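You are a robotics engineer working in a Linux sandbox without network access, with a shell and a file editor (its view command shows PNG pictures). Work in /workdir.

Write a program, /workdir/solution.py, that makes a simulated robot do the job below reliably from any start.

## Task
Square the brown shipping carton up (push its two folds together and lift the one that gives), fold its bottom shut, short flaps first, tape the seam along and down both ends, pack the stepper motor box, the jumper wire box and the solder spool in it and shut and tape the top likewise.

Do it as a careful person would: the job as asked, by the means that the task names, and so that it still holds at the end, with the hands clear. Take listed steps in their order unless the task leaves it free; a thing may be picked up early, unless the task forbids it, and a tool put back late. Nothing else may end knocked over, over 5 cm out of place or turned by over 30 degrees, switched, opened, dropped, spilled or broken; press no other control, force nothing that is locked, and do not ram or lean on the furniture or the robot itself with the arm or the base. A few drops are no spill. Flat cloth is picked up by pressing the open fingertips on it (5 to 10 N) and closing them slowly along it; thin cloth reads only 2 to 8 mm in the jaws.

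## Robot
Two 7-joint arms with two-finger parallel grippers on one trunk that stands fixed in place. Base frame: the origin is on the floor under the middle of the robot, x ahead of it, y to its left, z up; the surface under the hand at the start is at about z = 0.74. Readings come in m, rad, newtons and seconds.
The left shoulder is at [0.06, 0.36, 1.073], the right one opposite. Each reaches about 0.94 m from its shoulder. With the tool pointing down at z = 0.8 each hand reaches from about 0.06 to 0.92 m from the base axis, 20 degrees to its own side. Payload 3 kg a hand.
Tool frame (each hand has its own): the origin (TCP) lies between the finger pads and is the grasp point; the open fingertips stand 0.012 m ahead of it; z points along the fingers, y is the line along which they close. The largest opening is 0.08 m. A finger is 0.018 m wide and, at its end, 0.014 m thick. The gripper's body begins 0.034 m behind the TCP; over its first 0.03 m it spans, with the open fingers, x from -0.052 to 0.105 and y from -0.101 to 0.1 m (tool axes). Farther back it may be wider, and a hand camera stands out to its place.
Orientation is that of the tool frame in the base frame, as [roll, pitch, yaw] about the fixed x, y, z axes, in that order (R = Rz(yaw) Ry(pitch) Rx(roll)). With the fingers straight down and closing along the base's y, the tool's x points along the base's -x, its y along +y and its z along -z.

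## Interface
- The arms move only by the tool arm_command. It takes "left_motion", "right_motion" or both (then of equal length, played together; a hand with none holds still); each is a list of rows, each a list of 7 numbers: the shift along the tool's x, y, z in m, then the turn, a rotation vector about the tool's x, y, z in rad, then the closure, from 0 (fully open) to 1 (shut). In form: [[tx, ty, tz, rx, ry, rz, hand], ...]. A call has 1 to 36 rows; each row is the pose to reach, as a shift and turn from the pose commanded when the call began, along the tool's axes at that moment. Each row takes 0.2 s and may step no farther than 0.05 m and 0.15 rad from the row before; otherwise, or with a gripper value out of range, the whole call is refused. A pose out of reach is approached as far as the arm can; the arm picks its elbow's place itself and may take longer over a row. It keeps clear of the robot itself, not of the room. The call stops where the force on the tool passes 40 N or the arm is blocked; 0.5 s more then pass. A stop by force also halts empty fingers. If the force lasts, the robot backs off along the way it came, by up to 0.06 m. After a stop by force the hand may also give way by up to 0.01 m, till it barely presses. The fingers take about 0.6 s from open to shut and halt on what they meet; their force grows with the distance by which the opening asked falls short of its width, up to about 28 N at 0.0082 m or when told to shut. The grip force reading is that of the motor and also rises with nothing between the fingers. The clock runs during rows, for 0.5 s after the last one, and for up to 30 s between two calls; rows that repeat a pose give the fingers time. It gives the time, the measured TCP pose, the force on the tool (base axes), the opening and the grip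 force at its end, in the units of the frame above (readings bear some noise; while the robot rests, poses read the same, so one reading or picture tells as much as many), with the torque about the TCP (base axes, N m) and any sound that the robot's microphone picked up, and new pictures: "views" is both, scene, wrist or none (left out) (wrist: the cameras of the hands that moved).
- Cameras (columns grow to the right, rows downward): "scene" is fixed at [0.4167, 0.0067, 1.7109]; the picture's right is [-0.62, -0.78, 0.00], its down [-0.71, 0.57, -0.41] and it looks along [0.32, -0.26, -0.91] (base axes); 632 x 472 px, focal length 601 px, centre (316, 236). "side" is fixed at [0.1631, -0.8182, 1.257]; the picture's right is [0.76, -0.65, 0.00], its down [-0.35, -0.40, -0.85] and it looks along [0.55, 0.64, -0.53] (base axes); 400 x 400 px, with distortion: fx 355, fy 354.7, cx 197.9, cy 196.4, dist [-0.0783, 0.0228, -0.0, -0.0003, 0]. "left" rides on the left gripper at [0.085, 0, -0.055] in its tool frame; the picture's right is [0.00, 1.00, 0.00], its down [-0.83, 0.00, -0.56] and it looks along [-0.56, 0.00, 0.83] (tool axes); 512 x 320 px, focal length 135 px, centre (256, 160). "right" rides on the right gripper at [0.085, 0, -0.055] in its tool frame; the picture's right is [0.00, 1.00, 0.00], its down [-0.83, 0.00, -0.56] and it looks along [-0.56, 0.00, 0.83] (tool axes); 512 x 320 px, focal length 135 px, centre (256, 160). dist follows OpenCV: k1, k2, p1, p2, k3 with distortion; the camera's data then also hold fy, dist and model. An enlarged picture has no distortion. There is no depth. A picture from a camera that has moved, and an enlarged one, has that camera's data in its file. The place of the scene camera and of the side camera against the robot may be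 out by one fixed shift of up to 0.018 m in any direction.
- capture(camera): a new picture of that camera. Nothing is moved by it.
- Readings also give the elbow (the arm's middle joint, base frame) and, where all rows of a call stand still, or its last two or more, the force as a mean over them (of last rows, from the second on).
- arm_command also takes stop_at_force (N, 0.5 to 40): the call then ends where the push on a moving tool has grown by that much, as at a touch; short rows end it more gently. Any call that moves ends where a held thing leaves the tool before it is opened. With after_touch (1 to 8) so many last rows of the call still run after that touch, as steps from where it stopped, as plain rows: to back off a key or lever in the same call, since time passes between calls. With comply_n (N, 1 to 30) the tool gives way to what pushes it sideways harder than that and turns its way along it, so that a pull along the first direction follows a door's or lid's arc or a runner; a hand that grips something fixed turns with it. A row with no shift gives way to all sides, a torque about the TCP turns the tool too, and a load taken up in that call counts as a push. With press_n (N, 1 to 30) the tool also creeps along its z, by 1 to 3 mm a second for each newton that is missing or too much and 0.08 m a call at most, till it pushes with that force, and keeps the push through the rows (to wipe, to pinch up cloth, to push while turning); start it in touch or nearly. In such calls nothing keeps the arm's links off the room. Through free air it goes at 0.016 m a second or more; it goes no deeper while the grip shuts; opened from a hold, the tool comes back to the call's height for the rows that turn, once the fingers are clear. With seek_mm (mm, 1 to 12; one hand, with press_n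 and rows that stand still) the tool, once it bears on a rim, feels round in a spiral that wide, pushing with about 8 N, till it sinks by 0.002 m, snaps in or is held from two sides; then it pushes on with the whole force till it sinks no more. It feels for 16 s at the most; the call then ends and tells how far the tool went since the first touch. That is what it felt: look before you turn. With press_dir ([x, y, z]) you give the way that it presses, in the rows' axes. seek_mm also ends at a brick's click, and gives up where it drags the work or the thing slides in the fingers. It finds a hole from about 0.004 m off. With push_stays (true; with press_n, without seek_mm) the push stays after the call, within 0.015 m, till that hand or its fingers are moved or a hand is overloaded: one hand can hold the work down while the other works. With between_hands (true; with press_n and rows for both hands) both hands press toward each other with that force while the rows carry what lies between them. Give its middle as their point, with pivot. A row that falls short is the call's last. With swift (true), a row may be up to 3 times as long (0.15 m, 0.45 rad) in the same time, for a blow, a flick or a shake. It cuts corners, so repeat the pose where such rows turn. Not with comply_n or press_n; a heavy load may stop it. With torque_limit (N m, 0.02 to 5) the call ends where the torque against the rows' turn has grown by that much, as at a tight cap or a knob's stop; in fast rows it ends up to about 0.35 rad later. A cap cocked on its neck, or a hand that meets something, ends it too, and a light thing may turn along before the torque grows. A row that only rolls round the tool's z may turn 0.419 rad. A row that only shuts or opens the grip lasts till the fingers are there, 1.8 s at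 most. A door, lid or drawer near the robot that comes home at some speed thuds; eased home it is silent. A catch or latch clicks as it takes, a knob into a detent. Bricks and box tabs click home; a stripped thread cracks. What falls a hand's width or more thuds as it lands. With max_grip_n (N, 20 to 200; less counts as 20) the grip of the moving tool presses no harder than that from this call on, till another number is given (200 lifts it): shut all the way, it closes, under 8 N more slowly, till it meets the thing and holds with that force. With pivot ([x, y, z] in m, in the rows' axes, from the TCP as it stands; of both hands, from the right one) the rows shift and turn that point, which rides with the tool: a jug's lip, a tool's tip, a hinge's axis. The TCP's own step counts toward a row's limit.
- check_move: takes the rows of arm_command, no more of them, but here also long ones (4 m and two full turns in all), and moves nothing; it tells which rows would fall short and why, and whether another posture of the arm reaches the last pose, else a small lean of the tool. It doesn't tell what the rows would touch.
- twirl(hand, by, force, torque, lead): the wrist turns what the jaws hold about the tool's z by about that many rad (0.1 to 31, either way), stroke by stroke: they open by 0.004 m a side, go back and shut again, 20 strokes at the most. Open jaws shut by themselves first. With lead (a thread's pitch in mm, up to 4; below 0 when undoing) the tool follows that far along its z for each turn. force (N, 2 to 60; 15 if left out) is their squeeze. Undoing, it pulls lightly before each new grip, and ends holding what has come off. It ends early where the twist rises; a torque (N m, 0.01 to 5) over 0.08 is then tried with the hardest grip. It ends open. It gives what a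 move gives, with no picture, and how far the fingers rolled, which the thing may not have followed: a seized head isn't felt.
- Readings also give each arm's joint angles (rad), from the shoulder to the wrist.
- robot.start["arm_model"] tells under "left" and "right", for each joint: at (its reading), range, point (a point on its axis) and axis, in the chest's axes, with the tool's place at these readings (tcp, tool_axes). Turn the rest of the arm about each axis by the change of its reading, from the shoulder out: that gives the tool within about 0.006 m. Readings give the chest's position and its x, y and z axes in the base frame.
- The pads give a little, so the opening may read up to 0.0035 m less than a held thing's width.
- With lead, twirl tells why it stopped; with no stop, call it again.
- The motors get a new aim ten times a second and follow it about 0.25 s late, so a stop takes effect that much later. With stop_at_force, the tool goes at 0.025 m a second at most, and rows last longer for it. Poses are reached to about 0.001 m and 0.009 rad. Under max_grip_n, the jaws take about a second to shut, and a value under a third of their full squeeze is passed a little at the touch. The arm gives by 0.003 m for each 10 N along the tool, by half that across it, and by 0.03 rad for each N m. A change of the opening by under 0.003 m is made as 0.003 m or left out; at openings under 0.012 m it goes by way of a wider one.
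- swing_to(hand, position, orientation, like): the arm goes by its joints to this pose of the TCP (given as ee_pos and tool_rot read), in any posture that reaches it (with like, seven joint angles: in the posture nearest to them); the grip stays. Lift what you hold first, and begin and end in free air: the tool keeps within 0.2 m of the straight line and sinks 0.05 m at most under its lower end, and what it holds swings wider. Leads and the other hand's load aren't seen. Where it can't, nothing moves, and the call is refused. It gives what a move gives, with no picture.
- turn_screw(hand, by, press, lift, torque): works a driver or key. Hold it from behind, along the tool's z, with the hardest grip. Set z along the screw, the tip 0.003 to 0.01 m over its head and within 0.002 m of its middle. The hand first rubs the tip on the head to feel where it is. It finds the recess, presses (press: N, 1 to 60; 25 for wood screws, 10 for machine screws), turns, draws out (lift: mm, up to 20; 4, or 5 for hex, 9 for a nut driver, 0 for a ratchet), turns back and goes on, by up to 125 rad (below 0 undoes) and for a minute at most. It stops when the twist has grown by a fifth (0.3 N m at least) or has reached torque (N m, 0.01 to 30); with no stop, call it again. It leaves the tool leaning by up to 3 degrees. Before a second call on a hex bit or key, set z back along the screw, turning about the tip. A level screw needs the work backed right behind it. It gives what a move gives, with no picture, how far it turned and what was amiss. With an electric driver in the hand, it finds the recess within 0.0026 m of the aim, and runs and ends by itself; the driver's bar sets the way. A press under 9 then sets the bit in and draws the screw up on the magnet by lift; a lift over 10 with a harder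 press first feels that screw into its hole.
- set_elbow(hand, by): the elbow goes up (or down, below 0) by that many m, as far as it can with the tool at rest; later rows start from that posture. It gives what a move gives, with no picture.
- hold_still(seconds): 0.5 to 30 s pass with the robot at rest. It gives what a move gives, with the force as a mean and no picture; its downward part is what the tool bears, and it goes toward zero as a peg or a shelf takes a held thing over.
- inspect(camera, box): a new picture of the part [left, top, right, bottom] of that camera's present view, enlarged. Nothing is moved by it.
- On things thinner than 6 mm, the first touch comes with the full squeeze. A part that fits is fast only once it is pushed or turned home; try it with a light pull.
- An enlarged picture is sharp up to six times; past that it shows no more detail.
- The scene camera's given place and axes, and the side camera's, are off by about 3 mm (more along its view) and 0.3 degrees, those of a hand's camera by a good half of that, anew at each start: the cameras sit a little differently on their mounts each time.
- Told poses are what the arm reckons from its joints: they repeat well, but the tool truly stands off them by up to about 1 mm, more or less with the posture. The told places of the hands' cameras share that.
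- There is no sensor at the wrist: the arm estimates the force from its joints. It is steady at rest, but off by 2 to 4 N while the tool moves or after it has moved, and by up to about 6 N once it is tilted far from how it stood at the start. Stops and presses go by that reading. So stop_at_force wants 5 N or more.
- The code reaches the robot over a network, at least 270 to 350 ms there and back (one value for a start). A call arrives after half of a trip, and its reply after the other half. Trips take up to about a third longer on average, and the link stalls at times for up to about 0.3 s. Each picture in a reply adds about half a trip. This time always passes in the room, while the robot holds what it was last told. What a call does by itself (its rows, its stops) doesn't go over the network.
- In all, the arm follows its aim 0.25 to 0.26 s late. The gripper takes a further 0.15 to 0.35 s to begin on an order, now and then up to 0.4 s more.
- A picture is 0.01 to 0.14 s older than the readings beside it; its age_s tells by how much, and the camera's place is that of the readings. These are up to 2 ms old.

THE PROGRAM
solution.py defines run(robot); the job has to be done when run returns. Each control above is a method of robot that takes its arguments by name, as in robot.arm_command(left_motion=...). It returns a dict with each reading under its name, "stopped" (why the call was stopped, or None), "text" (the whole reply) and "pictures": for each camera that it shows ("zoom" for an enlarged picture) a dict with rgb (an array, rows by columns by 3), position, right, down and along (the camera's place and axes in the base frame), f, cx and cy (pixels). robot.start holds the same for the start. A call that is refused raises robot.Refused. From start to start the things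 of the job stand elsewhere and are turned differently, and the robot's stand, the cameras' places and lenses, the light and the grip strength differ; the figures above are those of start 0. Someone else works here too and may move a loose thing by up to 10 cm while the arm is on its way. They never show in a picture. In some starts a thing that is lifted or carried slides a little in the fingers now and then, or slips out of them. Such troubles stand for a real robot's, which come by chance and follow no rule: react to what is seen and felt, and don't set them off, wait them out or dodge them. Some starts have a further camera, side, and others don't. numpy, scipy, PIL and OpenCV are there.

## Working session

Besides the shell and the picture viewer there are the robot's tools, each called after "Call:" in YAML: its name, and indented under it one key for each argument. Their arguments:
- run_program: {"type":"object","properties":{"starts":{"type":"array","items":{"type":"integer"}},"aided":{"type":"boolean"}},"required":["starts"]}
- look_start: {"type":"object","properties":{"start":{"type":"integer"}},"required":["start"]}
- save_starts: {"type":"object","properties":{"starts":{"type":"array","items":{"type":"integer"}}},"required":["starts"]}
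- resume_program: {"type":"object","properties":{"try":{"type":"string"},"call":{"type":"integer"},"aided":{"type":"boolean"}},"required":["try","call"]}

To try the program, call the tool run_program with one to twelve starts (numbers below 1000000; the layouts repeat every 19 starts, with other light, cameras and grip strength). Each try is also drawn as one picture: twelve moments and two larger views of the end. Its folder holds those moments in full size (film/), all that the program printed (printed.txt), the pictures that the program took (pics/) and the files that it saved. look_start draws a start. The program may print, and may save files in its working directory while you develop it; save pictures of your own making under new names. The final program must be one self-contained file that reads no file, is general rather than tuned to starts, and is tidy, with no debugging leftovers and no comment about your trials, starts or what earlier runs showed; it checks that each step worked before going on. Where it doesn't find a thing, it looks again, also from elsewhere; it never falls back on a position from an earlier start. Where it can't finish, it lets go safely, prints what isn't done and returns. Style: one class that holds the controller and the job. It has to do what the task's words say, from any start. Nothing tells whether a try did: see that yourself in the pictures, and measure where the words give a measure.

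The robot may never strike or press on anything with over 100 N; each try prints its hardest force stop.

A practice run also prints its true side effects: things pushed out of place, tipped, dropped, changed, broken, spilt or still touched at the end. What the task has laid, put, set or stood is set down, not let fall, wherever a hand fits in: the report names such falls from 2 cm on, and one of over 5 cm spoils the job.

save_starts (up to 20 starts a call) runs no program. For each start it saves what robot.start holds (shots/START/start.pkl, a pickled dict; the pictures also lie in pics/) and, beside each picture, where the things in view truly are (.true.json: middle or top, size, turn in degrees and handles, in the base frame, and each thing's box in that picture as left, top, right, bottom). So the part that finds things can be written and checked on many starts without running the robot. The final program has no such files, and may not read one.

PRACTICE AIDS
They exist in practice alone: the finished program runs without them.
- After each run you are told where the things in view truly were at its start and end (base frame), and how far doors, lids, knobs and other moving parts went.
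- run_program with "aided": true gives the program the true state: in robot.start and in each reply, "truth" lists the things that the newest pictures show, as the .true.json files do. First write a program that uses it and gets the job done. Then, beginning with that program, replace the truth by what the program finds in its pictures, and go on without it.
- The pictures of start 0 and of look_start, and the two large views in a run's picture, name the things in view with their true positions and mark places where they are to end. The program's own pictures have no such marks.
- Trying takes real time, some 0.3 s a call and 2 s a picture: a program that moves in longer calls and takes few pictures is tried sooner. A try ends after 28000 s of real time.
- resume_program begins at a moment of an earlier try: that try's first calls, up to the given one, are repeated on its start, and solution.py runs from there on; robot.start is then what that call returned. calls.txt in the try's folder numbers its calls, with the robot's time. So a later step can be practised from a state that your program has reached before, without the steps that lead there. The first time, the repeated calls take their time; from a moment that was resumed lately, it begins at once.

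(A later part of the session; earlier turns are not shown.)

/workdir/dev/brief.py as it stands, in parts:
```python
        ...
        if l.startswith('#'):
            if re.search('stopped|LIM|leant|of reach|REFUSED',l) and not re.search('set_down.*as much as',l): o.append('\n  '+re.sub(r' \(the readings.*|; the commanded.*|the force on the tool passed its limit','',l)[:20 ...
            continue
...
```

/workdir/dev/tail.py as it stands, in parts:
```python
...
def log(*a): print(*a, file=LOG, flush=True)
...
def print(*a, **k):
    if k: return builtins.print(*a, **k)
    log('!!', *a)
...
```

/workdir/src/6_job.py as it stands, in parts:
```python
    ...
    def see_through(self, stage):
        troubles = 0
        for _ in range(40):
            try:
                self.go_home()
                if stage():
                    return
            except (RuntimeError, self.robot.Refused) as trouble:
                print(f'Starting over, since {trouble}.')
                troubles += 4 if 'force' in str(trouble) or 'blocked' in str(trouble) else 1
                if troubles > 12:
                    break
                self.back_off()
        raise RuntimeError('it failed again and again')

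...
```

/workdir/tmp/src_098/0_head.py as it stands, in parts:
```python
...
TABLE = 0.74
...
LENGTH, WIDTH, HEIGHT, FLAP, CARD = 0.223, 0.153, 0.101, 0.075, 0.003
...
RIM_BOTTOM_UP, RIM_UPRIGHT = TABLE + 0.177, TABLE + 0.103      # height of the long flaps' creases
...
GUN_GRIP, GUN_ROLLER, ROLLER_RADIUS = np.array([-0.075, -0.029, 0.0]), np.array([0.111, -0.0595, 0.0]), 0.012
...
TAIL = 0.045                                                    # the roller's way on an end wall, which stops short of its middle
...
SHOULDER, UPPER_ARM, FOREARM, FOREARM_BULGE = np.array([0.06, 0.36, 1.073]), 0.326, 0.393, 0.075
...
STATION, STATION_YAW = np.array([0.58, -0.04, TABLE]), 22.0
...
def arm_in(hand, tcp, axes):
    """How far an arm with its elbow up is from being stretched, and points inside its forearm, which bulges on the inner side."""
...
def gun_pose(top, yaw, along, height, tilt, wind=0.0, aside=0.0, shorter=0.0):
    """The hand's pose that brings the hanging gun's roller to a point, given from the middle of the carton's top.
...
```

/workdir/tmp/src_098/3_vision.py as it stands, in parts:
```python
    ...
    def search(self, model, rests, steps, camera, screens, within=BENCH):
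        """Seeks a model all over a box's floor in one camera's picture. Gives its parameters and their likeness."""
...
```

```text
truly, at the end (base frame, m): brown shipping carton middle [0.55, 0.034, 0.792], turned 23.0 degrees; stepper motor box middle [0.594, -0.058, 0.797], turned 23.0 degrees; brown shipping carton inside top [0.579, -0.036, 0.748], turned 23.0 degrees; jumper wire box middle [0.58, -0.025, 0.758], turned 23.0 degrees; solder spool middle [0.571, -0.003, 0.788], turned -117.0 degrees; brown shipping carton front top flap middle [0.564, -0.001, 0.843], turned to 90.4 degrees (shut 90.0, open 0.0); brown shipping carton left top flap middle [0.514, -0.062, 0.837], turned to 93.2 degrees (shut 90.0, open 0.0); brown shipping carton back top flap middle [0.6, -0.07, 0.843], turned to 90.4 degrees (shut 90.0, open 0.0); brown shipping carton left wall middle [0.479, -0.079, 0.792], turned to 87.4 degrees (shut 90.0, open 0.0); brown shipping carton back wall middle [0.615, -0.105, 0.792], turned to 92.6 degrees (shut 90.0, open 0.0); brown shipping carton right top flap middle [0.651, -0.008, 0.835], turned to 96.2 degrees (shut 90.0, open 0.0); brown shipping carton left bottom flap middle [0.514, -0.062, 0.746], turned to 91.3 degrees (shut 90.0, open 0.0); brown shipping carton front bottom flap middle [0.564, -0.001, 0.742], turned to 90.0 degrees (shut 90.0, open 0.0); brown shipping carton right wall middle [0.685, 0.008, 0.792], turned to 87.4 degrees (shut 90.0, open 0.0)
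truly, parts that move: brown shipping carton back wall turns from 90 (shut) to 0 (open) degrees: 178 at the start, 48.3 to 178 on the way, 92.6 at the end; brown shipping carton back top flap turns from 90 (shut) to 0 (open) degrees: 0 at the start, -110.4 to 90.5 on the way, 90.4 at the end; brown shipping carton right bottom flap turns from 90 (shut) to 0 (open) degrees: -0 at the start, -0 to 157.5 on the way, 90.7 at the end; brown shipping carton back bottom flap turns from 90 (shut) to 0 (open) degrees: 0 at the start, 0 to 90.6 on the way, 90 at the end; brown shipping carton front top flap turns from 90 (shut) to 0 (open) degrees: 0 at the start, -109.9 to 90.4 on the way, 90.4 at the end; brown shipping carton left bottom flap turns from 90 (shut) to 0 (open) degrees: 0 at the start, 0 to 158.2 on the way, 91.3 at the end; brown shipping carton front bottom flap turns from 90 (shut) to 0 (open) degrees: 0 at the start, 0 to 90.5 on the way, 90 at the end; brown shipping carton left wall turns from 90 (shut) to 0 (open) degrees: 2 at the start, 2 to 131.7 on the way, 87.4 at the end

start 105: the program ran to its end; ended at 792 s after 458 calls; force stops 0; side effects: none; picture: runs/104_start105/film.png
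truly, at the start (base frame, m): brown shipping carton middle [0.609, -0.234, 0.742], turned -91.0 degrees; stepper motor box middle [0.596, -0.042, 0.764], turned -154.0 degrees; brown shipping carton inside top [0.564, -0.233, 0.818], turned -91.0 degrees; jumper wire box middle [0.699, -0.01, 0.755], turned -1.0 degrees; solder spool middle [0.492, -0.072, 0.755], turned 83.0 degrees; brown shipping carton back bottom flap middle [0.517, -0.382, 0.751], turned to 0.0 degrees (shut 90.0, open 0.0); brown shipping carton right bottom flap middle [0.52, -0.417, 0.744], turned to -0.0 degrees (shut 90.0, open 0.0); brown shipping carton back wall middle [0.606, -0.384, 0.751], turned to 178.0 degrees (shut 90.0, open 0.0); red tape gun middle [0.561, -0.582, 0.769], turned 18.0 degrees; brown shipping carton back top flap middle [0.695, -0.386, 0.751], turned to 0.0 degrees (shut 90.0, open 0.0); brown shipping carton front bottom flap middle [0.52, -0.232, 0.742], turned to 0.0 degrees (shut 90.0, open 0.0); brown shipping carton left bottom flap middle [0.525, -0.197, 0.748], turned to 0.0 degrees (shut 90.0, open 0.0); brown shipping carton left wall middle [0.61, -0.199, 0.748], turned to 2.0 degrees (shut 90.0, open 0.0); brown shipping carton front top flap middle [0.698, -0.236, 0.742], turned to 0.0 degrees (shut 90.0, open 0.0); brown shipping carton left top flap middle [0.695, -0.201, 0.748], turned to 0.0 degrees (shut 90.0, open 0.0)
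truly, at the end (base frame, m): brown shipping carton middle [0.548, 0.028, 0.792], turned 22.0 degrees; stepper motor box middle [0.593, -0.067, 0.797], turned -158.0 degrees; brown shipping carton inside top [0.577, -0.044, 0.748], turned 22.0 degrees; jumper wire box middle [0.58, -0.035, 0.759], turned 23.0 degrees; solder spool middle [0.57, -0.011, 0.788], turned 120.0 degrees; brown shipping carton left top flap middle [0.511, -0.069, 0.837], turned to 92.7 degrees (shut 90.0, open 0.0); brown shipping carton front top flap middle [0.563, -0.008, 0.843], turned to 90.4 degrees (shut 90.0, open 0.0); brown shipping carton back top flap middle [0.598, -0.077, 0.843], turned to 90.4 degrees (shut 90.0, open 0.0); brown shipping carton left wall middle [0.476, -0.085, 0.792], turned to 87.5 degrees (shut 90.0, open 0.0); purple resistor block middle [0.612, 0.418, 0.765], turned -90.0 degrees; brown shipping carton back wall middle [0.612, -0.112, 0.792], turned to 92.5 degrees (shut 90.0, open 0.0); brown shipping carton right top flap middle [0.649, -0.016, 0.834], turned to 97.0 degrees (shut 90.0, open 0.0); transistor block middle [0.612, 0.47, 0.766], turned -90.0 degrees; red tape gun middle [0.563, -0.583, 0.769], turned 18.0 degrees; blue resistor block middle [0.682, 0.418, 0.765], turned -90.0 degrees; brown shipping carton left bottom flap middle [0.511, -0.069, 0.747], turned to 91.5 degrees (shut 90.0, open 0.0)
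truly, parts that move: brown shipping carton back bottom flap turns from 90 (shut) to 0 (open) degrees: 0 at the start, 0 to 90.5 on the way, 90 at the end; brown shipping carton right bottom flap turns from 90 (shut) to 0 (open) degrees: -0 at the start, -0 to 157.6 on the way, 90.9 at the end; brown shipping carton back wall turns from 90 (shut) to 0 (open) degrees: 178 at the start, 48.9 to 178 on the way, 92.5 at the end; brown shipping carton back top flap turns from 90 (shut) to 0 (open) degrees: 0 at the start, -110.3 to 90.5 on the way, 90.4 at the end; brown shipping carton front bottom flap turns from 90 (shut) to 0 (open) degrees: 0 at the start, 0 to 90.5 on the way, 90 at the end; brown shipping carton left bottom flap turns from 90 (shut) to 0 (open) degrees: 0 at the start, 0 to 158.7 on the way, 91.5 at the end; brown shipping carton left wall turns from 90 (shut) to 0 (open) degrees: 2 at the start, 2 to 131.1 on the way, 87.5 at the end; brown shipping carton front top flap turns from 90 (shut) to 0 (open) degrees: 0 at the start, -110.2 to 90.4 on the way, 90.4 at the end

start 106: the program ran to its end; ended at 797 s after 458 calls; force stops 0; side effects: none; picture: runs/104_start106/film.png
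truly, at the start (base frame, m): stepper motor box middle [0.608, 0.18, 0.764], turned -20.0 degrees; brown shipping carton inside top [0.755, -0.093, 0.818], turned -169.0 degrees; jumper wire box middle [0.584, 0.08, 0.755], turned -69.0 degrees; solder spool middle [0.774, 0.15, 0.755], turned -118.0 degrees; brown shipping carton right wall middle [0.581, -0.171, 0.744], turned to 2.0 degrees (shut 90.0, open 0.0); brown shipping carton back wall middle [0.616, -0.164, 0.751], turned to 178.0 degrees (shut 90.0, open 0.0); brown shipping carton back top flap middle [0.632, -0.252, 0.751], turned to 0.0 degrees (shut 90.0, open 0.0); brown shipping carton right bottom flap middle [0.566, -0.087, 0.744], turned to -0.0 degrees (shut 90.0, open 0.0); brown shipping carton back bottom flap middle [0.6, -0.077, 0.751], turned to 0.0 degrees (shut 90.0, open 0.0); brown shipping carton front top flap middle [0.78, -0.224, 0.742], turned to 0.0 degrees (shut 90.0, open 0.0); brown shipping carton front bottom flap middle [0.747, -0.049, 0.742], turned to 0.0 degrees (shut 90.0, open 0.0); brown shipping carton left wall middle [0.798, -0.13, 0.748], turned to 2.0 degrees (shut 90.0, open 0.0); brown shipping carton left top flap middle [0.814, -0.214, 0.748], turned to 0.0 degrees (shut 90.0, open 0.0); brown shipping carton left bottom flap middle [0.783, -0.047, 0.748], turned to 0.0 degrees (shut 90.0, open 0.0); red tape gun middle [0.706, -0.508, 0.769], turned 8.0 degrees
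truly, at the end (base frame, m): brown shipping carton middle [0.547, 0.024, 0.792], turned 22.0 degrees; stepper motor box middle [0.591, -0.076, 0.797], turned -68.0 degrees; brown shipping carton inside top [0.576, -0.047, 0.748], turned 22.0 degrees; jumper wire box middle [0.576, -0.041, 0.759], turned 22.0 degrees; solder spool middle [0.568, -0.021, 0.788], turned 14.0 degrees; brown shipping carton left top flap middle [0.51, -0.072, 0.835], turned to 96.7 degrees (shut 90.0, open 0.0); brown shipping carton front top flap middle [0.562, -0.011, 0.843], turned to 90.5 degrees (shut 90.0, open 0.0); brown shipping carton back top flap middle [0.597, -0.08, 0.843], turned to 90.4 degrees (shut 90.0, open 0.0); brown shipping carton left wall middle [0.476, -0.088, 0.792], turned to 87.5 degrees (shut 90.0, open 0.0); brown shipping carton back wall middle [0.611, -0.116, 0.792], turned to 92.5 degrees (shut 90.0, open 0.0); brown shipping carton right top flap middle [0.648, -0.019, 0.836], turned to 95.1 degrees (shut 90.0, open 0.0); brown shipping carton left bottom flap middle [0.51, -0.072, 0.745], turned to 89.7 degrees (shut 90.0, open 0.0); brown shipping carton front bottom flap middle [0.562, -0.011, 0.742], turned to 90.0 degrees (shut 90.0, open 0.0); brown shipping carton back bottom flap middle [0.597, -0.08, 0.742], turned to 90.0 degrees (shut 90.0, open 0.0); brown shipping carton right wall middle [0.683, -0.004, 0.792], turned to 87.5 degrees (shut 90.0, open 0.0)
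truly, parts that move: brown shipping carton right wall turns from 90 (shut) to 0 (open) degrees: 2 at the start, 2 to 131.3 on the way, 87.5 at the end; brown shipping carton back wall turns from 90 (shut) to 0 (open) degrees: 178 at the start, 48.7 to 178 on the way, 92.5 at the end; brown shipping carton back top flap turns from 90 (shut) to 0 (open) degrees: 0 at the start, -109.3 to 90.4 on the way, 90.4 at the end; brown shipping carton right bottom flap turns from 90 (shut) to 0 (open) degrees: -0 at the start, -0.2 to 163 on the way, 93.9 at the end; brown shipping carton back bottom flap turns from 90 (shut) to 0 (open) degrees: 0 at the start, 0 to 90.5 on the way, 90 at the end; brown shipping carton front top flap turns from 90 (shut) to 0 (open) degrees: 0 at the start, -109.8 to 90.5 on the way, 90.5 at the end; brown shipping carton front bottom flap turns from 90 (shut) to 0 (open) degrees: 0 at the start, 0 to 90.5 on the way, 90 at the end; brown shipping carton left wall turns from 90 (shut) to 0 (open) degrees: 2 at the start, 2 to 131.3 on the way, 87.5 at the end

start 107: the program ran to its end; ended at 778 s after 456 calls; force stops 0; side effects: none; picture: runs/104_start107/film.png
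truly, at the start (base frame, m): stepper motor box middle [0.558, -0.126, 0.764], turned -50.0 degrees; brown shipping carton inside top [0.625, -0.247, 0.818], turned -155.0 degrees; jumper wire box middle [0.604, 0.088, 0.755], turned -10.0 degrees; solder spool middle [0.702, -0.045, 0.755], turned 175.0 degrees; brown shipping carton back top flap middle [0.544, -0.431, 0.751], turned to 0.0 degrees (shut 90.0, open 0.0); brown shipping carton back wall middle [0.507, -0.35, 0.751], turned to 178.0 degrees (shut 90.0, open 0.0); purple resistor block middle [0.662, 0.368, 0.765], turned -90.0 degrees; brown shipping carton front top flap middle [0.681, -0.368, 0.742], turned to 0.0 degrees (shut 90.0, open 0.0); brown shipping carton back bottom flap middle [0.47, -0.27, 0.751], turned to 0.0 degrees (shut 90.0, open 0.0); brown shipping carton left top flap middle [0.711, -0.35, 0.748], turned to 0.0 degrees (shut 90.0, open 0.0); brown shipping carton right bottom flap middle [0.44, -0.288, 0.744], turned to -0.0 degrees (shut 90.0, open 0.0); brown shipping carton left wall middle [0.676, -0.273, 0.748], turned to 2.0 degrees (shut 90.0, open 0.0); blue resistor block middle [0.732, 0.368, 0.765], turned -90.0 degrees; brown shipping carton front bottom flap middle [0.607, -0.207, 0.742], turned to 0.0 degrees (shut 90.0, open 0.0); transistor block middle [0.662, 0.42, 0.766], turned -90.0 degrees; brown shipping carton left bottom flap middle [0.64, -0.196, 0.748], turned to 0.0 degrees (shut 90.0, open 0.0)
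truly, at the end (base frame, m): brown shipping carton middle [0.548, 0.035, 0.792], turned 22.0 degrees; stepper motor box middle [0.594, -0.056, 0.797], turned -67.0 degrees; brown shipping carton inside top [0.578, -0.036, 0.748], turned 22.0 degrees; jumper wire box middle [0.579, -0.022, 0.758], turned 23.0 degrees; solder spool middle [0.571, -0.001, 0.788], turned -122.0 degrees; brown shipping carton front top flap middle [0.563, 0.0, 0.843], turned to 90.4 degrees (shut 90.0, open 0.0); brown shipping carton left top flap middle [0.512, -0.061, 0.837], turned to 93.9 degrees (shut 90.0, open 0.0); brown shipping carton back top flap middle [0.598, -0.069, 0.843], turned to 90.4 degrees (shut 90.0, open 0.0); brown shipping carton left wall middle [0.477, -0.077, 0.792], turned to 87.4 degrees (shut 90.0, open 0.0); purple resistor block middle [0.662, 0.368, 0.765], turned -90.0 degrees; brown shipping carton back wall middle [0.613, -0.104, 0.792], turned to 92.6 degrees (shut 90.0, open 0.0); brown shipping carton right top flap middle [0.65, -0.008, 0.834], turned to 98.0 degrees (shut 90.0, open 0.0); transistor block middle [0.662, 0.42, 0.766], turned -90.0 degrees; brown shipping carton left bottom flap middle [0.512, -0.061, 0.746], turned to 90.5 degrees (shut 90.0, open 0.0); brown shipping carton front bottom flap middle [0.563, 0.0, 0.742], turned to 90.0 degrees (shut 90.0, open 0.0); blue resistor block middle [0.732, 0.368, 0.765], turned -90.0 degrees
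truly, parts that move: brown shipping carton back top flap turns from 90 (shut) to 0 (open) degrees: 0 at the start, -109.5 to 90.5 on the way, 90.4 at the end; brown shipping carton back wall turns from 90 (shut) to 0 (open) degrees: 178 at the start, 48.4 to 178 on the way, 92.6 at the end; brown shipping carton front top flap turns from 90 (shut) to 0 (open) degrees: 0 at the start, -110.2 to 90.4 on the way, 90.4 at the end; brown shipping carton back bottom flap turns from 90 (shut) to 0 (open) degrees: 0 at the start, 0 to 90.5 on the way, 90 at the end; brown shipping carton left top flap turns from 90 (shut) to 0 (open) degrees: 0 at the start, 0 to 157.7 on the way, 93.9 at the end; brown shipping carton right bottom flap turns from 90 (shut) to 0 (open) degrees: -0 at the start, -0.3 to 163.8 on the way, 94.1 at the end; brown shipping carton left wall turns from 90 (shut) to 0 (open) degrees: 2 at the start, 2 to 131.6 on the way, 87.4 at the end; brown shipping carton front bottom flap turns from 90 (shut) to 0 (open) degrees: 0 at the start, 0 to 90.4 on the way, 90 at the end

start 110: the program ran to its end; ended at 847 s after 490 calls; force stops 0; side effects: none; picture: runs/104_start110/film.png
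truly, at the start (base frame, m): brown shipping carton middle [0.542, -0.203, 0.742], turned -74.0 degrees; stepper motor box middle [0.635, 0.159, 0.764], turned -79.0 degrees; brown shipping carton inside top [0.499, -0.215, 0.818], turned -74.0 degrees; jumper wire box middle [0.645, 0.018, 0.755], turned -30.0 degrees; solder spool middle [0.536, 0.078, 0.755], turned 81.0 degrees; brown shipping carton back wall middle [0.583, -0.348, 0.751], turned to 178.0 degrees (shut 90.0, open 0.0); brown shipping carton back bottom flap middle [0.497, -0.372, 0.751], turned to 0.0 degrees (shut 90.0, open 0.0); brown shipping carton back top flap middle [0.668, -0.324, 0.751], turned to 0.0 degrees (shut 90.0, open 0.0); brown shipping carton front bottom flap middle [0.457, -0.227, 0.742], turned to 0.0 degrees (shut 90.0, open 0.0); brown shipping carton left wall middle [0.533, -0.169, 0.748], turned to 2.0 degrees (shut 90.0, open 0.0); brown shipping carton front top flap middle [0.628, -0.179, 0.742], turned to 0.0 degrees (shut 90.0, open 0.0); brown shipping carton left bottom flap middle [0.451, -0.192, 0.748], turned to 0.0 degrees (shut 90.0, open 0.0); brown shipping carton left top flap middle [0.614, -0.147, 0.748], turned to 0.0 degrees (shut 90.0, open 0.0); red tape gun middle [0.66, -0.563, 0.769], turned -12.0 degrees; purple resistor block middle [0.612, 0.468, 0.765], turned -90.0 degrees; leaflet middle [0.873, -0.122, 0.873], turned -87.0 degrees
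truly, at the end (base frame, m): brown shipping carton middle [0.55, 0.032, 0.792], turned 20.0 degrees; stepper motor box middle [0.592, -0.063, 0.797], turned 110.0 degrees; brown shipping carton inside top [0.576, -0.039, 0.748], turned 20.0 degrees; jumper wire box middle [0.581, -0.03, 0.759], turned 21.0 degrees; solder spool middle [0.571, -0.006, 0.789], turned 72.0 degrees; brown shipping carton front top flap middle [0.563, -0.003, 0.843], turned to 90.4 degrees (shut 90.0, open 0.0); brown shipping carton left top flap middle [0.51, -0.063, 0.838], turned to 92.2 degrees (shut 90.0, open 0.0); brown shipping carton back top flap middle [0.596, -0.073, 0.843], turned to 90.4 degrees (shut 90.0, open 0.0); brown shipping carton left wall middle [0.475, -0.078, 0.792], turned to 87.4 degrees (shut 90.0, open 0.0); brown shipping carton back wall middle [0.609, -0.109, 0.792], turned to 92.6 degrees (shut 90.0, open 0.0); brown shipping carton right top flap middle [0.649, -0.014, 0.834], turned to 97.2 degrees (shut 90.0, open 0.0); purple resistor block middle [0.612, 0.468, 0.765], turned -90.0 degrees; brown shipping carton left bottom flap middle [0.51, -0.063, 0.747], turned to 92.5 degrees (shut 90.0, open 0.0); brown shipping carton front bottom flap middle [0.563, -0.003, 0.742], turned to 90.0 degrees (shut 90.0, open 0.0); transistor block middle [0.612, 0.52, 0.766], turned -90.0 degrees; blue resistor block middle [0.682, 0.468, 0.765], turned -90.0 degrees
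truly, parts that move: brown shipping carton back wall turns from 90 (shut) to 0 (open) degrees: 178 at the start, 49.3 to 178 on the way, 92.6 at the end; brown shipping carton back bottom flap turns from 90 (shut) to 0 (open) degrees: 0 at the start, -1.3 to 90.5 on the way, 90 at the end; brown shipping carton back top flap turns from 90 (shut) to 0 (open) degrees: 0 at the start, -109.5 to 90.5 on the way, 90.4 at the end; brown shipping carton front bottom flap turns from 90 (shut) to 0 (open) degrees: 0 at the start, -1.2 to 90.5 on the way, 90 at the end; brown shipping carton left wall turns from 90 (shut) to 0 (open) degrees: 2 at the start, 2 to 130.7 on the way, 87.4 at the end; brown shipping carton front top flap turns from 90 (shut) to 0 (open) degrees: 0 at the start, -110 to 90.4 on the way, 90.4 at the end; brown shipping carton left bottom flap turns from 90 (shut) to 0 (open) degrees: 0 at the start, 0 to 160.3 on the way, 92.5 at the end; brown shipping carton left top flap turns from 90 (shut) to 0 (open) degrees: 0 at the start, 0 to 154.9 on the way, 92.2 at the end

start 112: the program ran to its end; ended at 802 s after 458 calls; force stops 0; side effects: none; picture: runs/104_start112/film.png
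truly, at the start (base frame, m): stepper motor box middle [0.527, -0.049, 0.764], turned 114.0 degrees; brown shipping carton inside top [0.615, -0.199, 0.818], turned 171.0 degrees; jumper wire box middle [0.681, 0.1, 0.755], turned 141.0 degrees; solder spool middle [0.484, 0.15, 0.755], turned -101.0 degrees; brown shipping carton back top flap middle [0.445, -0.306, 0.751], turned to 0.0 degrees (shut 90.0, open 0.0); brown shipping carton back wall middle [0.459, -0.218, 0.751], turned to 178.0 degrees (shut 90.0, open 0.0); brown shipping carton front top flap middle [0.593, -0.33, 0.742], turned to 0.0 degrees (shut 90.0, open 0.0); brown shipping carton right top flap middle [0.411, -0.297, 0.744], turned to -0.0 degrees (shut 90.0, open 0.0); brown shipping carton left top flap middle [0.628, -0.332, 0.748], turned to 0.0 degrees (shut 90.0, open 0.0); brown shipping carton right wall middle [0.425, -0.213, 0.744], turned to 2.0 degrees (shut 90.0, open 0.0); brown shipping carton left wall middle [0.642, -0.248, 0.748], turned to 2.0 degrees (shut 90.0, open 0.0); brown shipping carton back bottom flap middle [0.474, -0.131, 0.751], turned to 0.0 degrees (shut 90.0, open 0.0); brown shipping carton right bottom flap middle [0.438, -0.129, 0.744], turned to -0.0 degrees (shut 90.0, open 0.0); brown shipping carton front bottom flap middle [0.622, -0.155, 0.742], turned to 0.0 degrees (shut 90.0, open 0.0); brown shipping carton left bottom flap middle [0.656, -0.165, 0.748], turned to 0.0 degrees (shut 90.0, open 0.0); red tape gun middle [0.697, -0.571, 0.769], turned 12.0 degrees
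truly, at the end (base frame, m): brown shipping carton middle [0.548, 0.035, 0.792], turned 21.0 degrees; stepper motor box middle [0.588, -0.059, 0.797], turned 111.0 degrees; brown shipping carton inside top [0.575, -0.037, 0.748], turned 21.0 degrees; jumper wire box middle [0.576, -0.025, 0.758], turned -159.0 degrees; solder spool middle [0.568, -0.004, 0.788], turned -100.0 degrees; brown shipping carton front top flap middle [0.562, -0.001, 0.843], turned to 90.4 degrees (shut 90.0, open 0.0); brown shipping carton left top flap middle [0.509, -0.061, 0.837], turned to 93.2 degrees (shut 90.0, open 0.0); brown shipping carton back top flap middle [0.595, -0.071, 0.843], turned to 90.4 degrees (shut 90.0, open 0.0); brown shipping carton left wall middle [0.474, -0.076, 0.792], turned to 87.4 degrees (shut 90.0, open 0.0); brown shipping carton back wall middle [0.609, -0.107, 0.792], turned to 92.6 degrees (shut 90.0, open 0.0); brown shipping carton right top flap middle [0.648, -0.011, 0.835], turned to 96.5 degrees (shut 90.0, open 0.0); purple resistor block middle [0.612, 0.468, 0.765], turned -90.0 degrees; brown shipping carton left bottom flap middle [0.509, -0.061, 0.747], turned to 92.4 degrees (shut 90.0, open 0.0); brown shipping carton front bottom flap middle [0.562, -0.001, 0.742], turned to 90.0 degrees (shut 90.0, open 0.0); transistor block middle [0.612, 0.52, 0.766], turned -90.0 degrees; brown shipping carton right wall middle [0.683, 0.004, 0.792], turned to 87.4 degrees (shut 90.0, open 0.0)
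truly, parts that move: brown shipping carton back top flap turns from 90 (shut) to 0 (open) degrees: 0 at the start, -108.7 to 90.5 on the way, 90.4 at the end; brown shipping carton back wall turns from 90 (shut) to 0 (open) degrees: 178 at the start, 50.2 to 178 on the way, 92.6 at the end; brown shipping carton front top flap turns from 90 (shut) to 0 (open) degrees: 0 at the start, -110.2 to 90.4 on the way, 90.4 at the end; brown shipping carton right top flap turns from 90 (shut) to 0 (open) degrees: -0 at the start, -0.1 to 161.8 on the way, 96.5 at the end; brown shipping carton left top flap turns from 90 (shut) to 0 (open) degrees: 0 at the start, 0 to 156.6 on the way, 93.2 at the end; brown shipping carton right wall turns from 90 (shut) to 0 (open) degrees: 2 at the start, 2 to 129.8 on the way, 87.4 at the end; brown shipping carton left wall turns from 90 (shut) to 0 (open) degrees: 2 at the start, 2 to 129.8 on the way, 87.4 at the end; brown shipping carton back bottom flap turns from 90 (shut) to 0 (open) degrees: 0 at the start, 0 to 90.4 on the way, 90 at the end

start 113: the program ran to its end; ended at 1088 s after 594 calls; force stops 0; side effects: none; picture: runs/104_start113/film.png
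truly, at the start (base frame, m): brown shipping carton middle [0.525, -0.254, 0.742], turned -110.0 degrees; stepper motor box middle [0.562, 0.021, 0.764], turned 120.0 degrees; brown shipping carton inside top [0.483, -0.239, 0.818], turned -110.0 degrees; jumper wire box middle [0.696, -0.115, 0.755], turned -89.0 degrees; solder spool middle [0.684, 0.005, 0.755], turned 174.0 degrees; brown shipping carton back bottom flap middle [0.39, -0.364, 0.751], turned to 0.0 degrees (shut 90.0, open 0.0); brown shipping carton back wall middle [0.474, -0.395, 0.751], turned to 178.0 degrees (shut 90.0, open 0.0); brown shipping carton right bottom flap middle [0.382, -0.398, 0.744], turned to -0.0 degrees (shut 90.0, open 0.0); brown shipping carton front bottom flap middle [0.442, -0.223, 0.742], turned to 0.0 degrees (shut 90.0, open 0.0); brown shipping carton back top flap middle [0.557, -0.425, 0.751], turned to 0.0 degrees (shut 90.0, open 0.0); brown shipping carton left bottom flap middle [0.458, -0.192, 0.748], turned to 0.0 degrees (shut 90.0, open 0.0); brown shipping carton left wall middle [0.537, -0.221, 0.748], turned to 2.0 degrees (shut 90.0, open 0.0); brown shipping carton front top flap middle [0.609, -0.285, 0.742], turned to 0.0 degrees (shut 90.0, open 0.0); brown shipping carton left top flap middle [0.617, -0.25, 0.748], turned to 0.0 degrees (shut 90.0, open 0.0); blue resistor block middle [0.682, 0.368, 0.765], turned -90.0 degrees; purple resistor block middle [0.612, 0.368, 0.765], turned -90.0 degrees
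truly, at the end (base frame, m): brown shipping carton middle [0.546, 0.035, 0.792], turned 22.0 degrees; stepper motor box middle [0.588, -0.056, 0.797], turned 112.0 degrees; brown shipping carton inside top [0.574, -0.036, 0.748], turned 22.0 degrees; jumper wire box middle [0.574, -0.023, 0.758], turned 21.0 degrees; solder spool middle [0.566, -0.002, 0.788], turned -110.0 degrees; brown shipping carton front top flap middle [0.56, 0.0, 0.843], turned to 90.4 degrees (shut 90.0, open 0.0); brown shipping carton left top flap middle [0.508, -0.061, 0.837], turned to 92.7 degrees (shut 90.0, open 0.0); purple resistor block middle [0.612, 0.368, 0.765], turned -90.0 degrees; brown shipping carton back top flap middle [0.594, -0.07, 0.843], turned to 90.4 degrees (shut 90.0, open 0.0); brown shipping carton left wall middle [0.473, -0.076, 0.792], turned to 87.5 degrees (shut 90.0, open 0.0); transistor block middle [0.612, 0.42, 0.766], turned -90.0 degrees; brown shipping carton back wall middle [0.608, -0.105, 0.792], turned to 92.5 degrees (shut 90.0, open 0.0); blue resistor block middle [0.682, 0.368, 0.765], turned -90.0 degrees; brown shipping carton right top flap middle [0.646, -0.009, 0.835], turned to 96.6 degrees (shut 90.0, open 0.0); block holder middle [0.647, 0.42, 0.748], turned -90.0 degrees; capacitor block middle [0.682, 0.42, 0.766], turned -90.0 degrees
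truly, parts that move: brown shipping carton back bottom flap turns from 90 (shut) to 0 (open) degrees: 0 at the start, 0 to 90.4 on the way, 90 at the end; brown shipping carton back wall turns from 90 (shut) to 0 (open) degrees: 178 at the start, 48.2 to 178 on the way, 92.5 at the end; brown shipping carton right bottom flap turns from 90 (shut) to 0 (open) degrees: -0 at the start, -0 to 163.1 on the way, 94 at the end; brown shipping carton front bottom flap turns from 90 (shut) to 0 (open) degrees: 0 at the start, 0 to 90.5 on the way, 90 at the end; brown shipping carton back top flap turns from 90 (shut) to 0 (open) degrees: 0 at the start, -110 to 90.5 on the way, 90.4 at the end; brown shipping carton left bottom flap turns from 90 (shut) to 0 (open) degrees: 0 at the start, 0 to 152.9 on the way, 89.7 at the end; brown shipping carton left wall turns from 90 (shut) to 0 (open) degrees: 2 at the start, 2 to 131.8 on the way, 87.5 at the end; brown shipping carton front top flap turns from 90 (shut) to 0 (open) degrees: 0 at the start, -110.4 to 90.4 on the way, 90.4 at the end
```

```bash
cd /workdir; cp -r src tmp/src_104; for d in runs/104_start*; do [ -d $d ] || continue; echo "$d $(grep -ac 'snap, rip' $d/log.txt) $(grep -a '== DONE' $d/log.txt)"; grep -a -A1 '^!!' $d/log.txt | grep -av '^--' | sed 's/Starting over, since //; s/a move was cut short (stopped in//; s/; the commanded.*//; s/ stopped in row.*//' | cut -c1-110 | paste - - | cut -c1-170; done
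```

```text
runs/104_start100 0 == DONE 474
!!  row 3 (right hand): the force on the tool passed its limit at 40 N (the readings are from after the stop)	#97 t142 drag_flat |r e[0,0,0] F[2,-3,-2]
runs/104_start102 0 == DONE 435
runs/104_start105 0 == DONE 458
runs/104_start106 0 == DONE 458
runs/104_start107 0 == DONE 456
runs/104_start110 1 == DONE 490
!!  row 4 (left hand): the held thing left the tool	#367 t609 lower_into |l e[0,0,0] F[1,-1,3]
runs/104_start112 0 == DONE 458
runs/104_start113 0 == DONE 594
!!  row 5 (right hand): the held thing left the tool	#236 t381 take_gun |r e[0,0,0] F[1,0,1] gap0.0
!!  row 12 (right hand): the held thing left the tool	#274 t467 put_gun_back |r e[0,0,0] F[0,2,-1] gap0.0 heard: thud
!!  row 10 (right hand): the held thing left the tool	#313 t552 put_gun_back |r e[0,0,0] F[0,-1,0] gap0.0
!!  row 10 (right hand): the held thing left the tool	#496 t872 carry_gun |r e[0,0,0] F[0,-2,0] gap0.0 heard: thud
!!  row 29 (right hand): the held thing left the tool	#521 t928 flip_gun |r e[0,0,0] F[0,-1,-3] gap0.0 heard: thud
runs/104_start78 0 == DONE 474
runs/104_start92 0 == DONE 523
!!  row 5 (right hand): the held thing left the tool	#251 t415 take_gun |r e[0,0,0] F[0,-2,1] gap0.0
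!!  row 2 (left hand): the held thing left the tool	#382 t658 take_item |l e[0,0,0] F[0,2,1]
!!  row 2 (left hand): the held thing left the tool	#418 t720 take_item |l e[0,0,0] F[-1,1,0]
runs/104_start95 0 == DONE 514
runs/104_start99 0 == DONE 593
!! the stepper motor box has been moved.	#73 t97 back_off |l e[0,0,0] F[-1,-2,1] |r e[0,0,0] F[0,0,1]
!! a move was cut short (a pose is out of reach).	#268 t413 roll |r e[0,0,0] F[3,-2,-2] gap21.8 LIM q[0.2,-0.4,-0.08,3.03,1.57,1.43,-0.74] right hand out of rea
!!  row 1 (left hand): the force on the tool passed its limit at 40 N (the readings are from after the stop)	#463 t780 seize |l e[0,0,0] F[0,0,3]
!!  row 10 (right hand): the held thing left the tool	#539 t912 carry_gun |r e[0,0,0] F[0,0,2] gap0.0 heard: thud
```

```bash
cd /workdir; grep -a -B12 -A14 "^#268 " runs/104_start99/log.txt | cut -c1-190; echo; grep -a -B5 -A3 "^#463 " runs/104_start99/log.txt | cut -c1-160; echo; grep -a -B6 -A8 "^#97 " runs/104_start100/log.txt | cut -c1-160; echo; grep -a -B4 -A3 "snap, rip" runs/104_start110/log.txt | sed 's/LIM.*\]//'| cut -c1-160
```

```text
#257 t385 carry_gun |r e[-1,0,0] F[2,-1,-3] gap21.8
   gunsit 0.0 30
#259 t389 carry_gun |r e[0,0,0] F[3,-1,-3] gap21.8
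   gunsit 0.0 31
#261 t392 roll |r e[2,0,1] F[10,2,-4] gap23.3 heard: rip
#262 t396 roll |r e[-1,0,3] F[5,0,4] gap22.2 heard: rip, rip
#263 t397 roll |r e[-1,0,5] F[3,-1,9] gap22.2
#264 t398 roll |r e[0,0,3] F[4,-1,7] gap22.2
#265 t402 steady_carto |l e[1,0,0] F[-1,1,0] heard: rip
#266 t404 steady_carto |l e[1,0,6] F[-3,0,14]
#267 t409 roll |r e[0,0,2] F[4,0,5] gap21.8 LIM q[-0.09,-0.49,0.26,2.92,1.6,1.51,-0.36] heard: rip, rip, rip, rip
!! Starting over, since a move was cut short (a pose is out of reach).
#268 t413 roll |r e[0,0,0] F[3,-2,-2] gap21.8 LIM q[0.2,-0.4,-0.08,3.03,1.57,1.43,-0.74] right hand out of reach (row 13: joint 4 at its end (1 is at the shoulder); short by 0.006 m and 0.01
#269 t414 put_gun_back |r e[0,0,0] F[3,-1,-2] gap21.8 LIM q[0.2,-0.4,-0.08,3.03,1.57,1.43,-0.74] right hand out of reach (row 1: joint 4 at its end (1 is at the shoulder); short by 0.01 m an
#270 t415 put_gun_back |r e[0,0,0] F[3,0,-2] gap21.8 LIM q[0.17,-0.4,-0.04,3.03,1.57,1.44,-0.74] right hand out of reach (row 1: joint 4 at its end (1 is at the shoulder); short by 0.01 m an
#271 t423 back_off |r e[0,0,0] F[5,-1,1] gap22.2 heard: snap stopped in row 5 (right hand): the force on the tool changed by as much as was asked; the commanded pose now lies on the row's li
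#272 t426 back_off |l e[0,0,-1] F[-1,1,0] |r e[1,0,2] F[3,-1,0] LIM q[0.16,-0.07,-0.04,2.96,1.61,1.47,-1.04]
#273 t429 go_home |l e[0,0,-1] F[-2,-1,2] |r e[1,1,0] F[3,-2,1]
#274 t432 go_home |l e[0,0,0] F[0,-2,0]
#275 t435 go_home |r e[0,0,0] F[1,0,1]
   m277 meas sr q0 (1.052,-0.657,135,270,23,0) d366 tape gun err(654,-522,52.3) tilt0 dz0
#278 t438 locate |r e[0,0,0] F[0,0,0]
   s279 scene q68 (0.367,-0.134,82,0,0,0) tape gun err(-2,-1,-1.1)
   s280 right q87 (0.370,-0.120,82,0,0,0) tape gun err(2,13,-1.2)
   m282 meas sr q79 (0.369,-0.123,82,0,0,0) d3 tape gun err(0,11,-0.7)
#283 t448 slide_gun |r e[0,0,0] F[0,-1,1]
   m284 conf r q83 (0.370,-0.130,82,0,0,0) d7 tape gun err(2,3,-0.7)

   m459 meas sl q82 (0.774,0.074,-29) d2 stepper  err(1,5,0.9)
#460 t776 reach_in |l e[0,-1,0] F[0,0,1] |r e[0,0,0] F[2,0,2]
   m461 take l q97 (0.770,0.069,-30) d8 stepper  err(-3,-0,0.3)
#462 t778 take_item |l e[0,0,0] F[0,0,2]
!! Starting over, since a move was cut short (stopped in row 1 (left hand): the force on the tool passed its limit at 40 N (the readings are from after the stop
#463 t780 seize |l e[0,0,0] F[0,0,3] stopped in row 1 (left hand): the force on the tool passed its limit at 40 N (the readings are from after the stop); the co
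#464 t783 back_off |l e[0,0,0] F[0,0,0] |r e[0,0,0] F[0,0,1]
#465 t785 go_home |l e[1,0,0] F[1,0,1] |r e[0,0,0] F[0,-1,2]
#466 t788 go_home |l e[0,0,0] F[0,-2,1]

   m89 meas sl q68 (0.682,0.210,-285) d2 solder s err(1,-1,0.0)
   m91 meas sl q85 (0.742,0.068,-226) d3 stepper  err(1,-2,-0.6)
#92 t136 drag_flat |r e[0,-1,1] F[1,-1,-1]
   m95 conf slr q97 (0.507,-0.290,24) d1 flat car err(-1,-5,0.1)
#96 t140 drag_flat |r e[0,-1,6] F[-5,-1,17]
!! Starting over, since a move was cut short (stopped in row 3 (right hand): the force on the tool passed its limit at 40 N (the readings are from after the sto
#97 t142 drag_flat |r e[0,0,0] F[2,-3,-2] stopped in row 3 (right hand): the force on the tool passed its limit at 40 N (the readings are from after the stop); 
#98 t145 back_off |l e[0,0,0] F[0,0,2] |r e[0,0,0] F[0,0,-1]
#99 t146 go_home |r e[-1,0,0] F[0,-1,-1]
#100 t148 go_home |r e[1,0,0] F[2,-1,0]
   m102 meas lr q97 (0.513,-0.274,24) d16 flat car err(-1,-2,0.0)
   m103 alig s q99 (0.511,-0.274,23) d1 flat car err(-2,-2,-0.3)
   m105 meas sl q91 (0.782,0.199,-180) d2 jumper w err(3,-1,0.0)
   m107 meas sl q65 (0.683,0.211,-285) d3 solder s err(2,-0,0.0)
   m109 meas sl q80 (0.743,0.069,-225) d3 stepper  err(2,-1,-0.2)

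#472 t805 roll |r e[0,0,1] F[2,0,0] gap22.2 heard: rip, rip, rip, rip
#473 t809 roll |r e[0,0,0] F[-1,-2,-5] gap21.9 
#474 t810 roll |r e[-3,-1,-1] F[-6,-3,-4] gap22.5  heard: rip
#475 t812 roll |r e[-3,-1,0] F[-10,-4,-4] gap23.1 heard: rip
#476 t816 roll |r e[1,0,0] F[2,-1,-5] gap23.1 heard: snap, rip, snap, rip
#477 t818 roll |r e[0,0,0] F[-1,1,-6] gap23.1 heard: snap
#478 t827 put_gun_back |r e[0,0,0] F[1,0,-4] gap21.9
#479 t829 put_gun_back |r e[0,-1,0] F[-1,0,-3] gap21.9
```

```bash
cd /workdir; cat > tmp/q4.py <<'P'
import sys,glob,re
for d in sorted(sum((glob.glob(f'runs/{b}_start*') for b in sys.argv[1:]),[])):
    try: L=open(d+'/log.txt',errors='ignore').read().split('\n')
    except Exception: continue
    c=None;q=[];out=[];fz=''
    for l in L:
        m=re.search(r'meas slr q\d+ \(([^)]*)\).*standing (err~?\([^)]*\))',l)
        if m: c=','.join(m.group(1).split(',')[:3])+m.group(2)[3:]
        if ' roll |r' in l:
            m=re.search(r'LIM q\[([^]]*)\]',l)
            q.append(float(m.group(1).split(',')[3]) if m else 0)
        elif q and 'steady' not in l:
            out.append(f'{c} q4 {max(q):.2f}'); q=[]
    print(d[5:],' | '.join(out))
P
python3 tmp/q4.py 098 104
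```

```text
098_start33 0.583,-0.034,22(1,1,-0.2) q4 3.00 | 0.580,-0.037,22(1,2,-0.1) q4 2.92
098_start73 0.581,-0.036,21(2,1,0.3) q4 3.00 | 0.580,-0.038,23(0,1,0.8) q4 2.92
098_start77 0.583,-0.044,22(2,-2,0.9) q4 2.98 | 0.583,-0.044,22(1,-1,0.8) q4 2.92
098_start78 0.589,-0.037,22(4,-1,1.1) q4 0.11 | 0.554,-0.050,19(3,-1,1.2) q4 2.99 | 0.554,-0.050,19(3,-1,1.2) q4 3.04
098_start79 0.589,-0.038,20(6,0,-0.3) q4 3.00 | 0.586,-0.039,21(6,0,0.4) q4 2.91
098_start82 0.586,-0.045,20(3,-3,-0.3) q4 3.02 | 0.585,-0.043,20(3,-1,-0.1) q4 2.94
098_start84 0.585,-0.040,22(4,-1,1.1) q4 2.97 | 0.583,-0.040,24(3,-0,1.1) q4 0.00
098_start85 0.587,-0.035,22(4,-0,-0.4) q4 2.98 | 0.588,-0.043,23(4,-0,-0.2) q4 0.00
098_start89 0.582,-0.040,22(2,-0,-0.2) q4 2.99 | 0.583,-0.034,23(2,2,0.2) q4 2.90
098_start92 0.581,-0.032,21(2,1,0.4) q4 0.00 | 0.581,-0.032,21(2,1,0.4) q4 0.00 | 0.581,-0.034,21(2,1,0.4) q4 3.00 | 0.502,-0.059,26(1,2,1.1) q4 0.00 | 0.502,-0.059,26(1,2,1.1) q4 0.00 | 0.501,-0.059,26(1,1,0.8) q4 3.03 | 0.501,-0.059,26(1,1,0.8) q4 3.03
104_start100 0.582,-0.037,20(1,1,0.3) q4 3.03 | 0.579,-0.039,21(-0,0,0.5) q4 2.93
104_start102 0.584,-0.038,21(0,2,0.6) q4 3.01 | 0.581,-0.034,22(1,2,0.4) q4 2.92
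104_start105 0.584,-0.037,21(4,-1,0.6) q4 3.01 | 0.584,-0.043,22(4,-0,0.1) q4 2.91
104_start106 0.577,-0.048,23(-2,-4,0.9) q4 3.00 | 0.578,-0.049,22(-1,-3,0.4) q4 2.93
104_start107 0.583,-0.035,21(2,2,0.3) q4 3.00 | 0.580,-0.032,23(1,3,0.5) q4 2.91
104_start110 0.587,-0.037,21(3,1,0.3) q4 2.99 | 0.581,-0.037,20(3,2,0.2) q4 2.94
104_start112 0.583,-0.041,22(0,1,0.2) q4 2.98 | 0.578,-0.034,21(1,2,-0.3) q4 2.95
104_start113 0.581,-0.034,20(2,2,-0.0) q4 3.03 | 0.579,-0.032,22(2,3,-0.2) q4 2.93
104_start78 0.587,-0.037,21(4,0,0.1) q4 2.99 | 0.582,-0.038,22(3,1,0.6) q4 2.92
104_start92 0.580,-0.036,21(1,1,0.5) q4 3.01 | 0.581,-0.037,22(1,2,0.5) q4 2.92
104_start95 0.584,-0.037,21(3,2,0.3) q4 2.98 | 0.584,-0.037,23(3,1,1.3) q4 0.00
104_start99 0.578,-0.032,20(-1,6,-0.5) q4 2.92 | 0.578,-0.032,20(-1,6,-0.5) q4 3.03 | 0.579,-0.038,23(-0,3,-0.1) q4 2.99 | 0.578,-0.027,23(-1,4,0.6) q4 2.91
```

```bash
cd /workdir; cat > tmp/sp.py <<'P'
import glob
exec(''.join(open(f).read() for f in sorted(glob.glob('src/[0-1]_*.py'))))
end=(LENGTH+CARD)/2; wall=end+ROLLER_RADIUS
for rim in (RIM_BOTTOM_UP,RIM_UPRIGHT):
  for dx,dy,yaw in ((0,0,22),(-.002,.008,20),(0.015,0,22),(0.02,0,22),(0.03,0,22),(0,0,26),(0,0.02,22),(0.01,0,26)):
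    top=STATION+X*dx+Y*dy+Z*(rim-TABLE+CARD/2)
    out=[]
    for p in ((wall+.023,.03,16),(wall+.018,-TAIL,16),(wall,-TAIL,16,-5),(-end,.007,58),(-wall-.004,-.004,72),(-wall,-.009,73,3),(-wall,-TAIL,73,6)):
        tcp,ax=gun_pose(top,yaw,*p); out.append(UPPER_ARM+FOREARM-arm_in('right',tcp,ax)[0])
    print(rim,dx,dy,yaw,np.round(out,3))
print(UPPER_ARM+FOREARM)
P
python3 tmp/sp.py; grep -a "carry_gun\|roll |r" runs/104_start78/log.txt | head -14 | cut -c1-150; grep -n "STATION" src/*.py | cut -c1-170
```

```text
0.917 0 0 22 [0.64  0.627 0.614 0.224 0.184 0.187 0.198]
0.917 -0.002 0.008 20 [0.634 0.62  0.607 0.213 0.172 0.176 0.187]
0.917 0.015 0 22 [0.655 0.641 0.629 0.239 0.198 0.202 0.212]
0.917 0.02 0 22 [0.66  0.646 0.634 0.244 0.203 0.207 0.217]
0.917 0.03 0 22 [0.669 0.656 0.643 0.254 0.213 0.217 0.227]
0.917 0 0 26 [0.653 0.64  0.627 0.246 0.208 0.211 0.222]
0.917 0 0.02 22 [0.645 0.632 0.619 0.225 0.184 0.188 0.199]
0.917 0.01 0 26 [0.663 0.649 0.637 0.256 0.218 0.221 0.231]
0.843 0 0 22 [0.632 0.626 0.613 0.23  0.207 0.213 0.233]
0.843 -0.002 0.008 20 [0.625 0.619 0.606 0.22  0.196 0.203 0.223]
0.843 0.015 0 22 [0.646 0.64  0.627 0.245 0.221 0.227 0.245]
0.843 0.02 0 22 [0.651 0.645 0.632 0.25  0.225 0.231 0.25 ]
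0.843 0.03 0 22 [0.661 0.655 0.642 0.259 0.234 0.24  0.258]
0.843 0 0 26 [0.644 0.638 0.626 0.251 0.229 0.235 0.253]
0.843 0 0.02 22 [0.637 0.631 0.618 0.232 0.208 0.214 0.234]
0.843 0.01 0 26 [0.654 0.648 0.636 0.261 0.238 0.244 0.262]
0.7190000000000001
#255 t428 carry_gun |r e[0,1,0] F[3,2,-4] gap21.8
#257 t432 carry_gun |r e[0,-1,-1] F[2,2,-4] gap21.8
#259 t435 roll |r e[2,-1,0] F[8,4,-4] gap23.7 heard: rip, rip
#260 t438 roll |r e[0,0,0] F[3,2,-3] gap21.8
#261 t440 roll |r e[0,0,1] F[2,2,1] gap21.8
#262 t441 roll |r e[0,0,2] F[2,2,4] gap21.8 heard: rip
#265 t452 roll |r e[1,0,1] F[4,2,2] gap22.2 heard: rip, rip, rip, rip
#266 t456 roll |r e[0,0,0] F[3,2,-4] gap21.8 LIM q[-0.05,-0.33,0.12,2.99,1.53,1.53,-0.78]
#267 t457 roll |r e[-2,0,0] F[-1,1,-2] gap22.2 LIM q[-0.05,-0.24,0.12,2.97,1.54,1.54,-0.93] heard: rip
#268 t459 roll |r e[-3,-1,-1] F[-4,0,-2] gap22.2 LIM q[-0.05,-0.1,0.11,2.94,1.54,1.53,-1.07] heard: rip
#269 t463 roll |r e[0,0,0] F[3,2,-4] gap22.2 heard: rip
#270 t465 roll |r e[-1,-1,-1] F[1,2,-3] gap22.2 heard: snap
#446 t773 carry_gun |r e[0,0,0] F[4,1,-3] gap21.8
#448 t776 carry_gun |r e[0,0,0] F[3,2,-4] gap21.8
src/0_head.py:54:STATION, STATION_YAW = np.array([0.58, -0.04, TABLE]), 22.0
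src/0_head.py:55:OPEN_CARTON = [(STATION, STATION_YAW, size) for size in ((0.23, 0.16, 0.177), (0.23, 0.28, 0.15))]      # body, spread flaps
src/3_vision.py:43:            picture, middle = self.call('capture', camera=name)['pictures'][name], STATION
src/3_vision.py:68:        colour, parts = model(*STATION[:2], 0, *rests[0])[0]
src/4_steps.py:100:    def swivel(self, centre, yaw, rim, goal=STATION):
src/4_steps.py:103:            turn, middle = yaw + (STATION_YAW - yaw) * part, centre + (goal - centre) * part
src/4_steps.py:114:        self.carton = goal, STATION_YAW
src/5_items.py:24:        turning = np.linalg.norm(points - STATION, axis=-1) - 0.148
src/5_items.py:108:        (place, yaw), across = self.items[name], rot(Z, STATION_YAW) @ Y
src/5_items.py:109:        shift = across * np.sign((place - STATION) @ across) * 0.08
src/6_job.py:45:        self.roll_over(middle, angle - 90, 0.113, Z * 0.042, STATION + Z * 0.126, 0, 0.165, 0)
src/6_job.py:46:        self.carton = STATION, 90
src/6_job.py:51:        if abs(yaw - STATION_YAW) < 6 and np.linalg.norm(centre - STATION) < 0.02 and (abs(skew) < 6 or self.taped):
src/6_job.py:99:        if abs(yaw - STATION_YAW) > 6 or np.linalg.norm(centre - STATION - X * 0.01) > 0.025:      # the gun would not reach both ends
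src/6_job.py:101:            self.roll_over(centre + middle, yaw, 0.078, X * -0.03, STATION + middle, STATION_YAW, middle[2] + 0.012, 15, by=0)
src/6_job.py:102:            self.carton = STATION, STATION_YAW
src/6_job.py:112:        self.roll_over(centre + Z * 0.126, yaw, 0.078, 0 * Z, STATION + Z * 0.113, STATION_YAW, 0.182, 15)
src/6_job.py:113:        self.expect(ON_END, STATION, STATION_YAW)
src/6_job.py:114:        self.roll_over(STATION + Z * 0.113, STATION_YAW, 0.078, Z * 0.01 - X * 0.03, STATION + Z * 0.052, STATION_YAW, 0.14, 15)
src/6_job.py:115:        self.carton = STATION, STATION_YAW
src/6_job.py:125:            along, across, _ = abs((self.items[name][0] - STATION) @ rot(Z, STATION_YAW))
```

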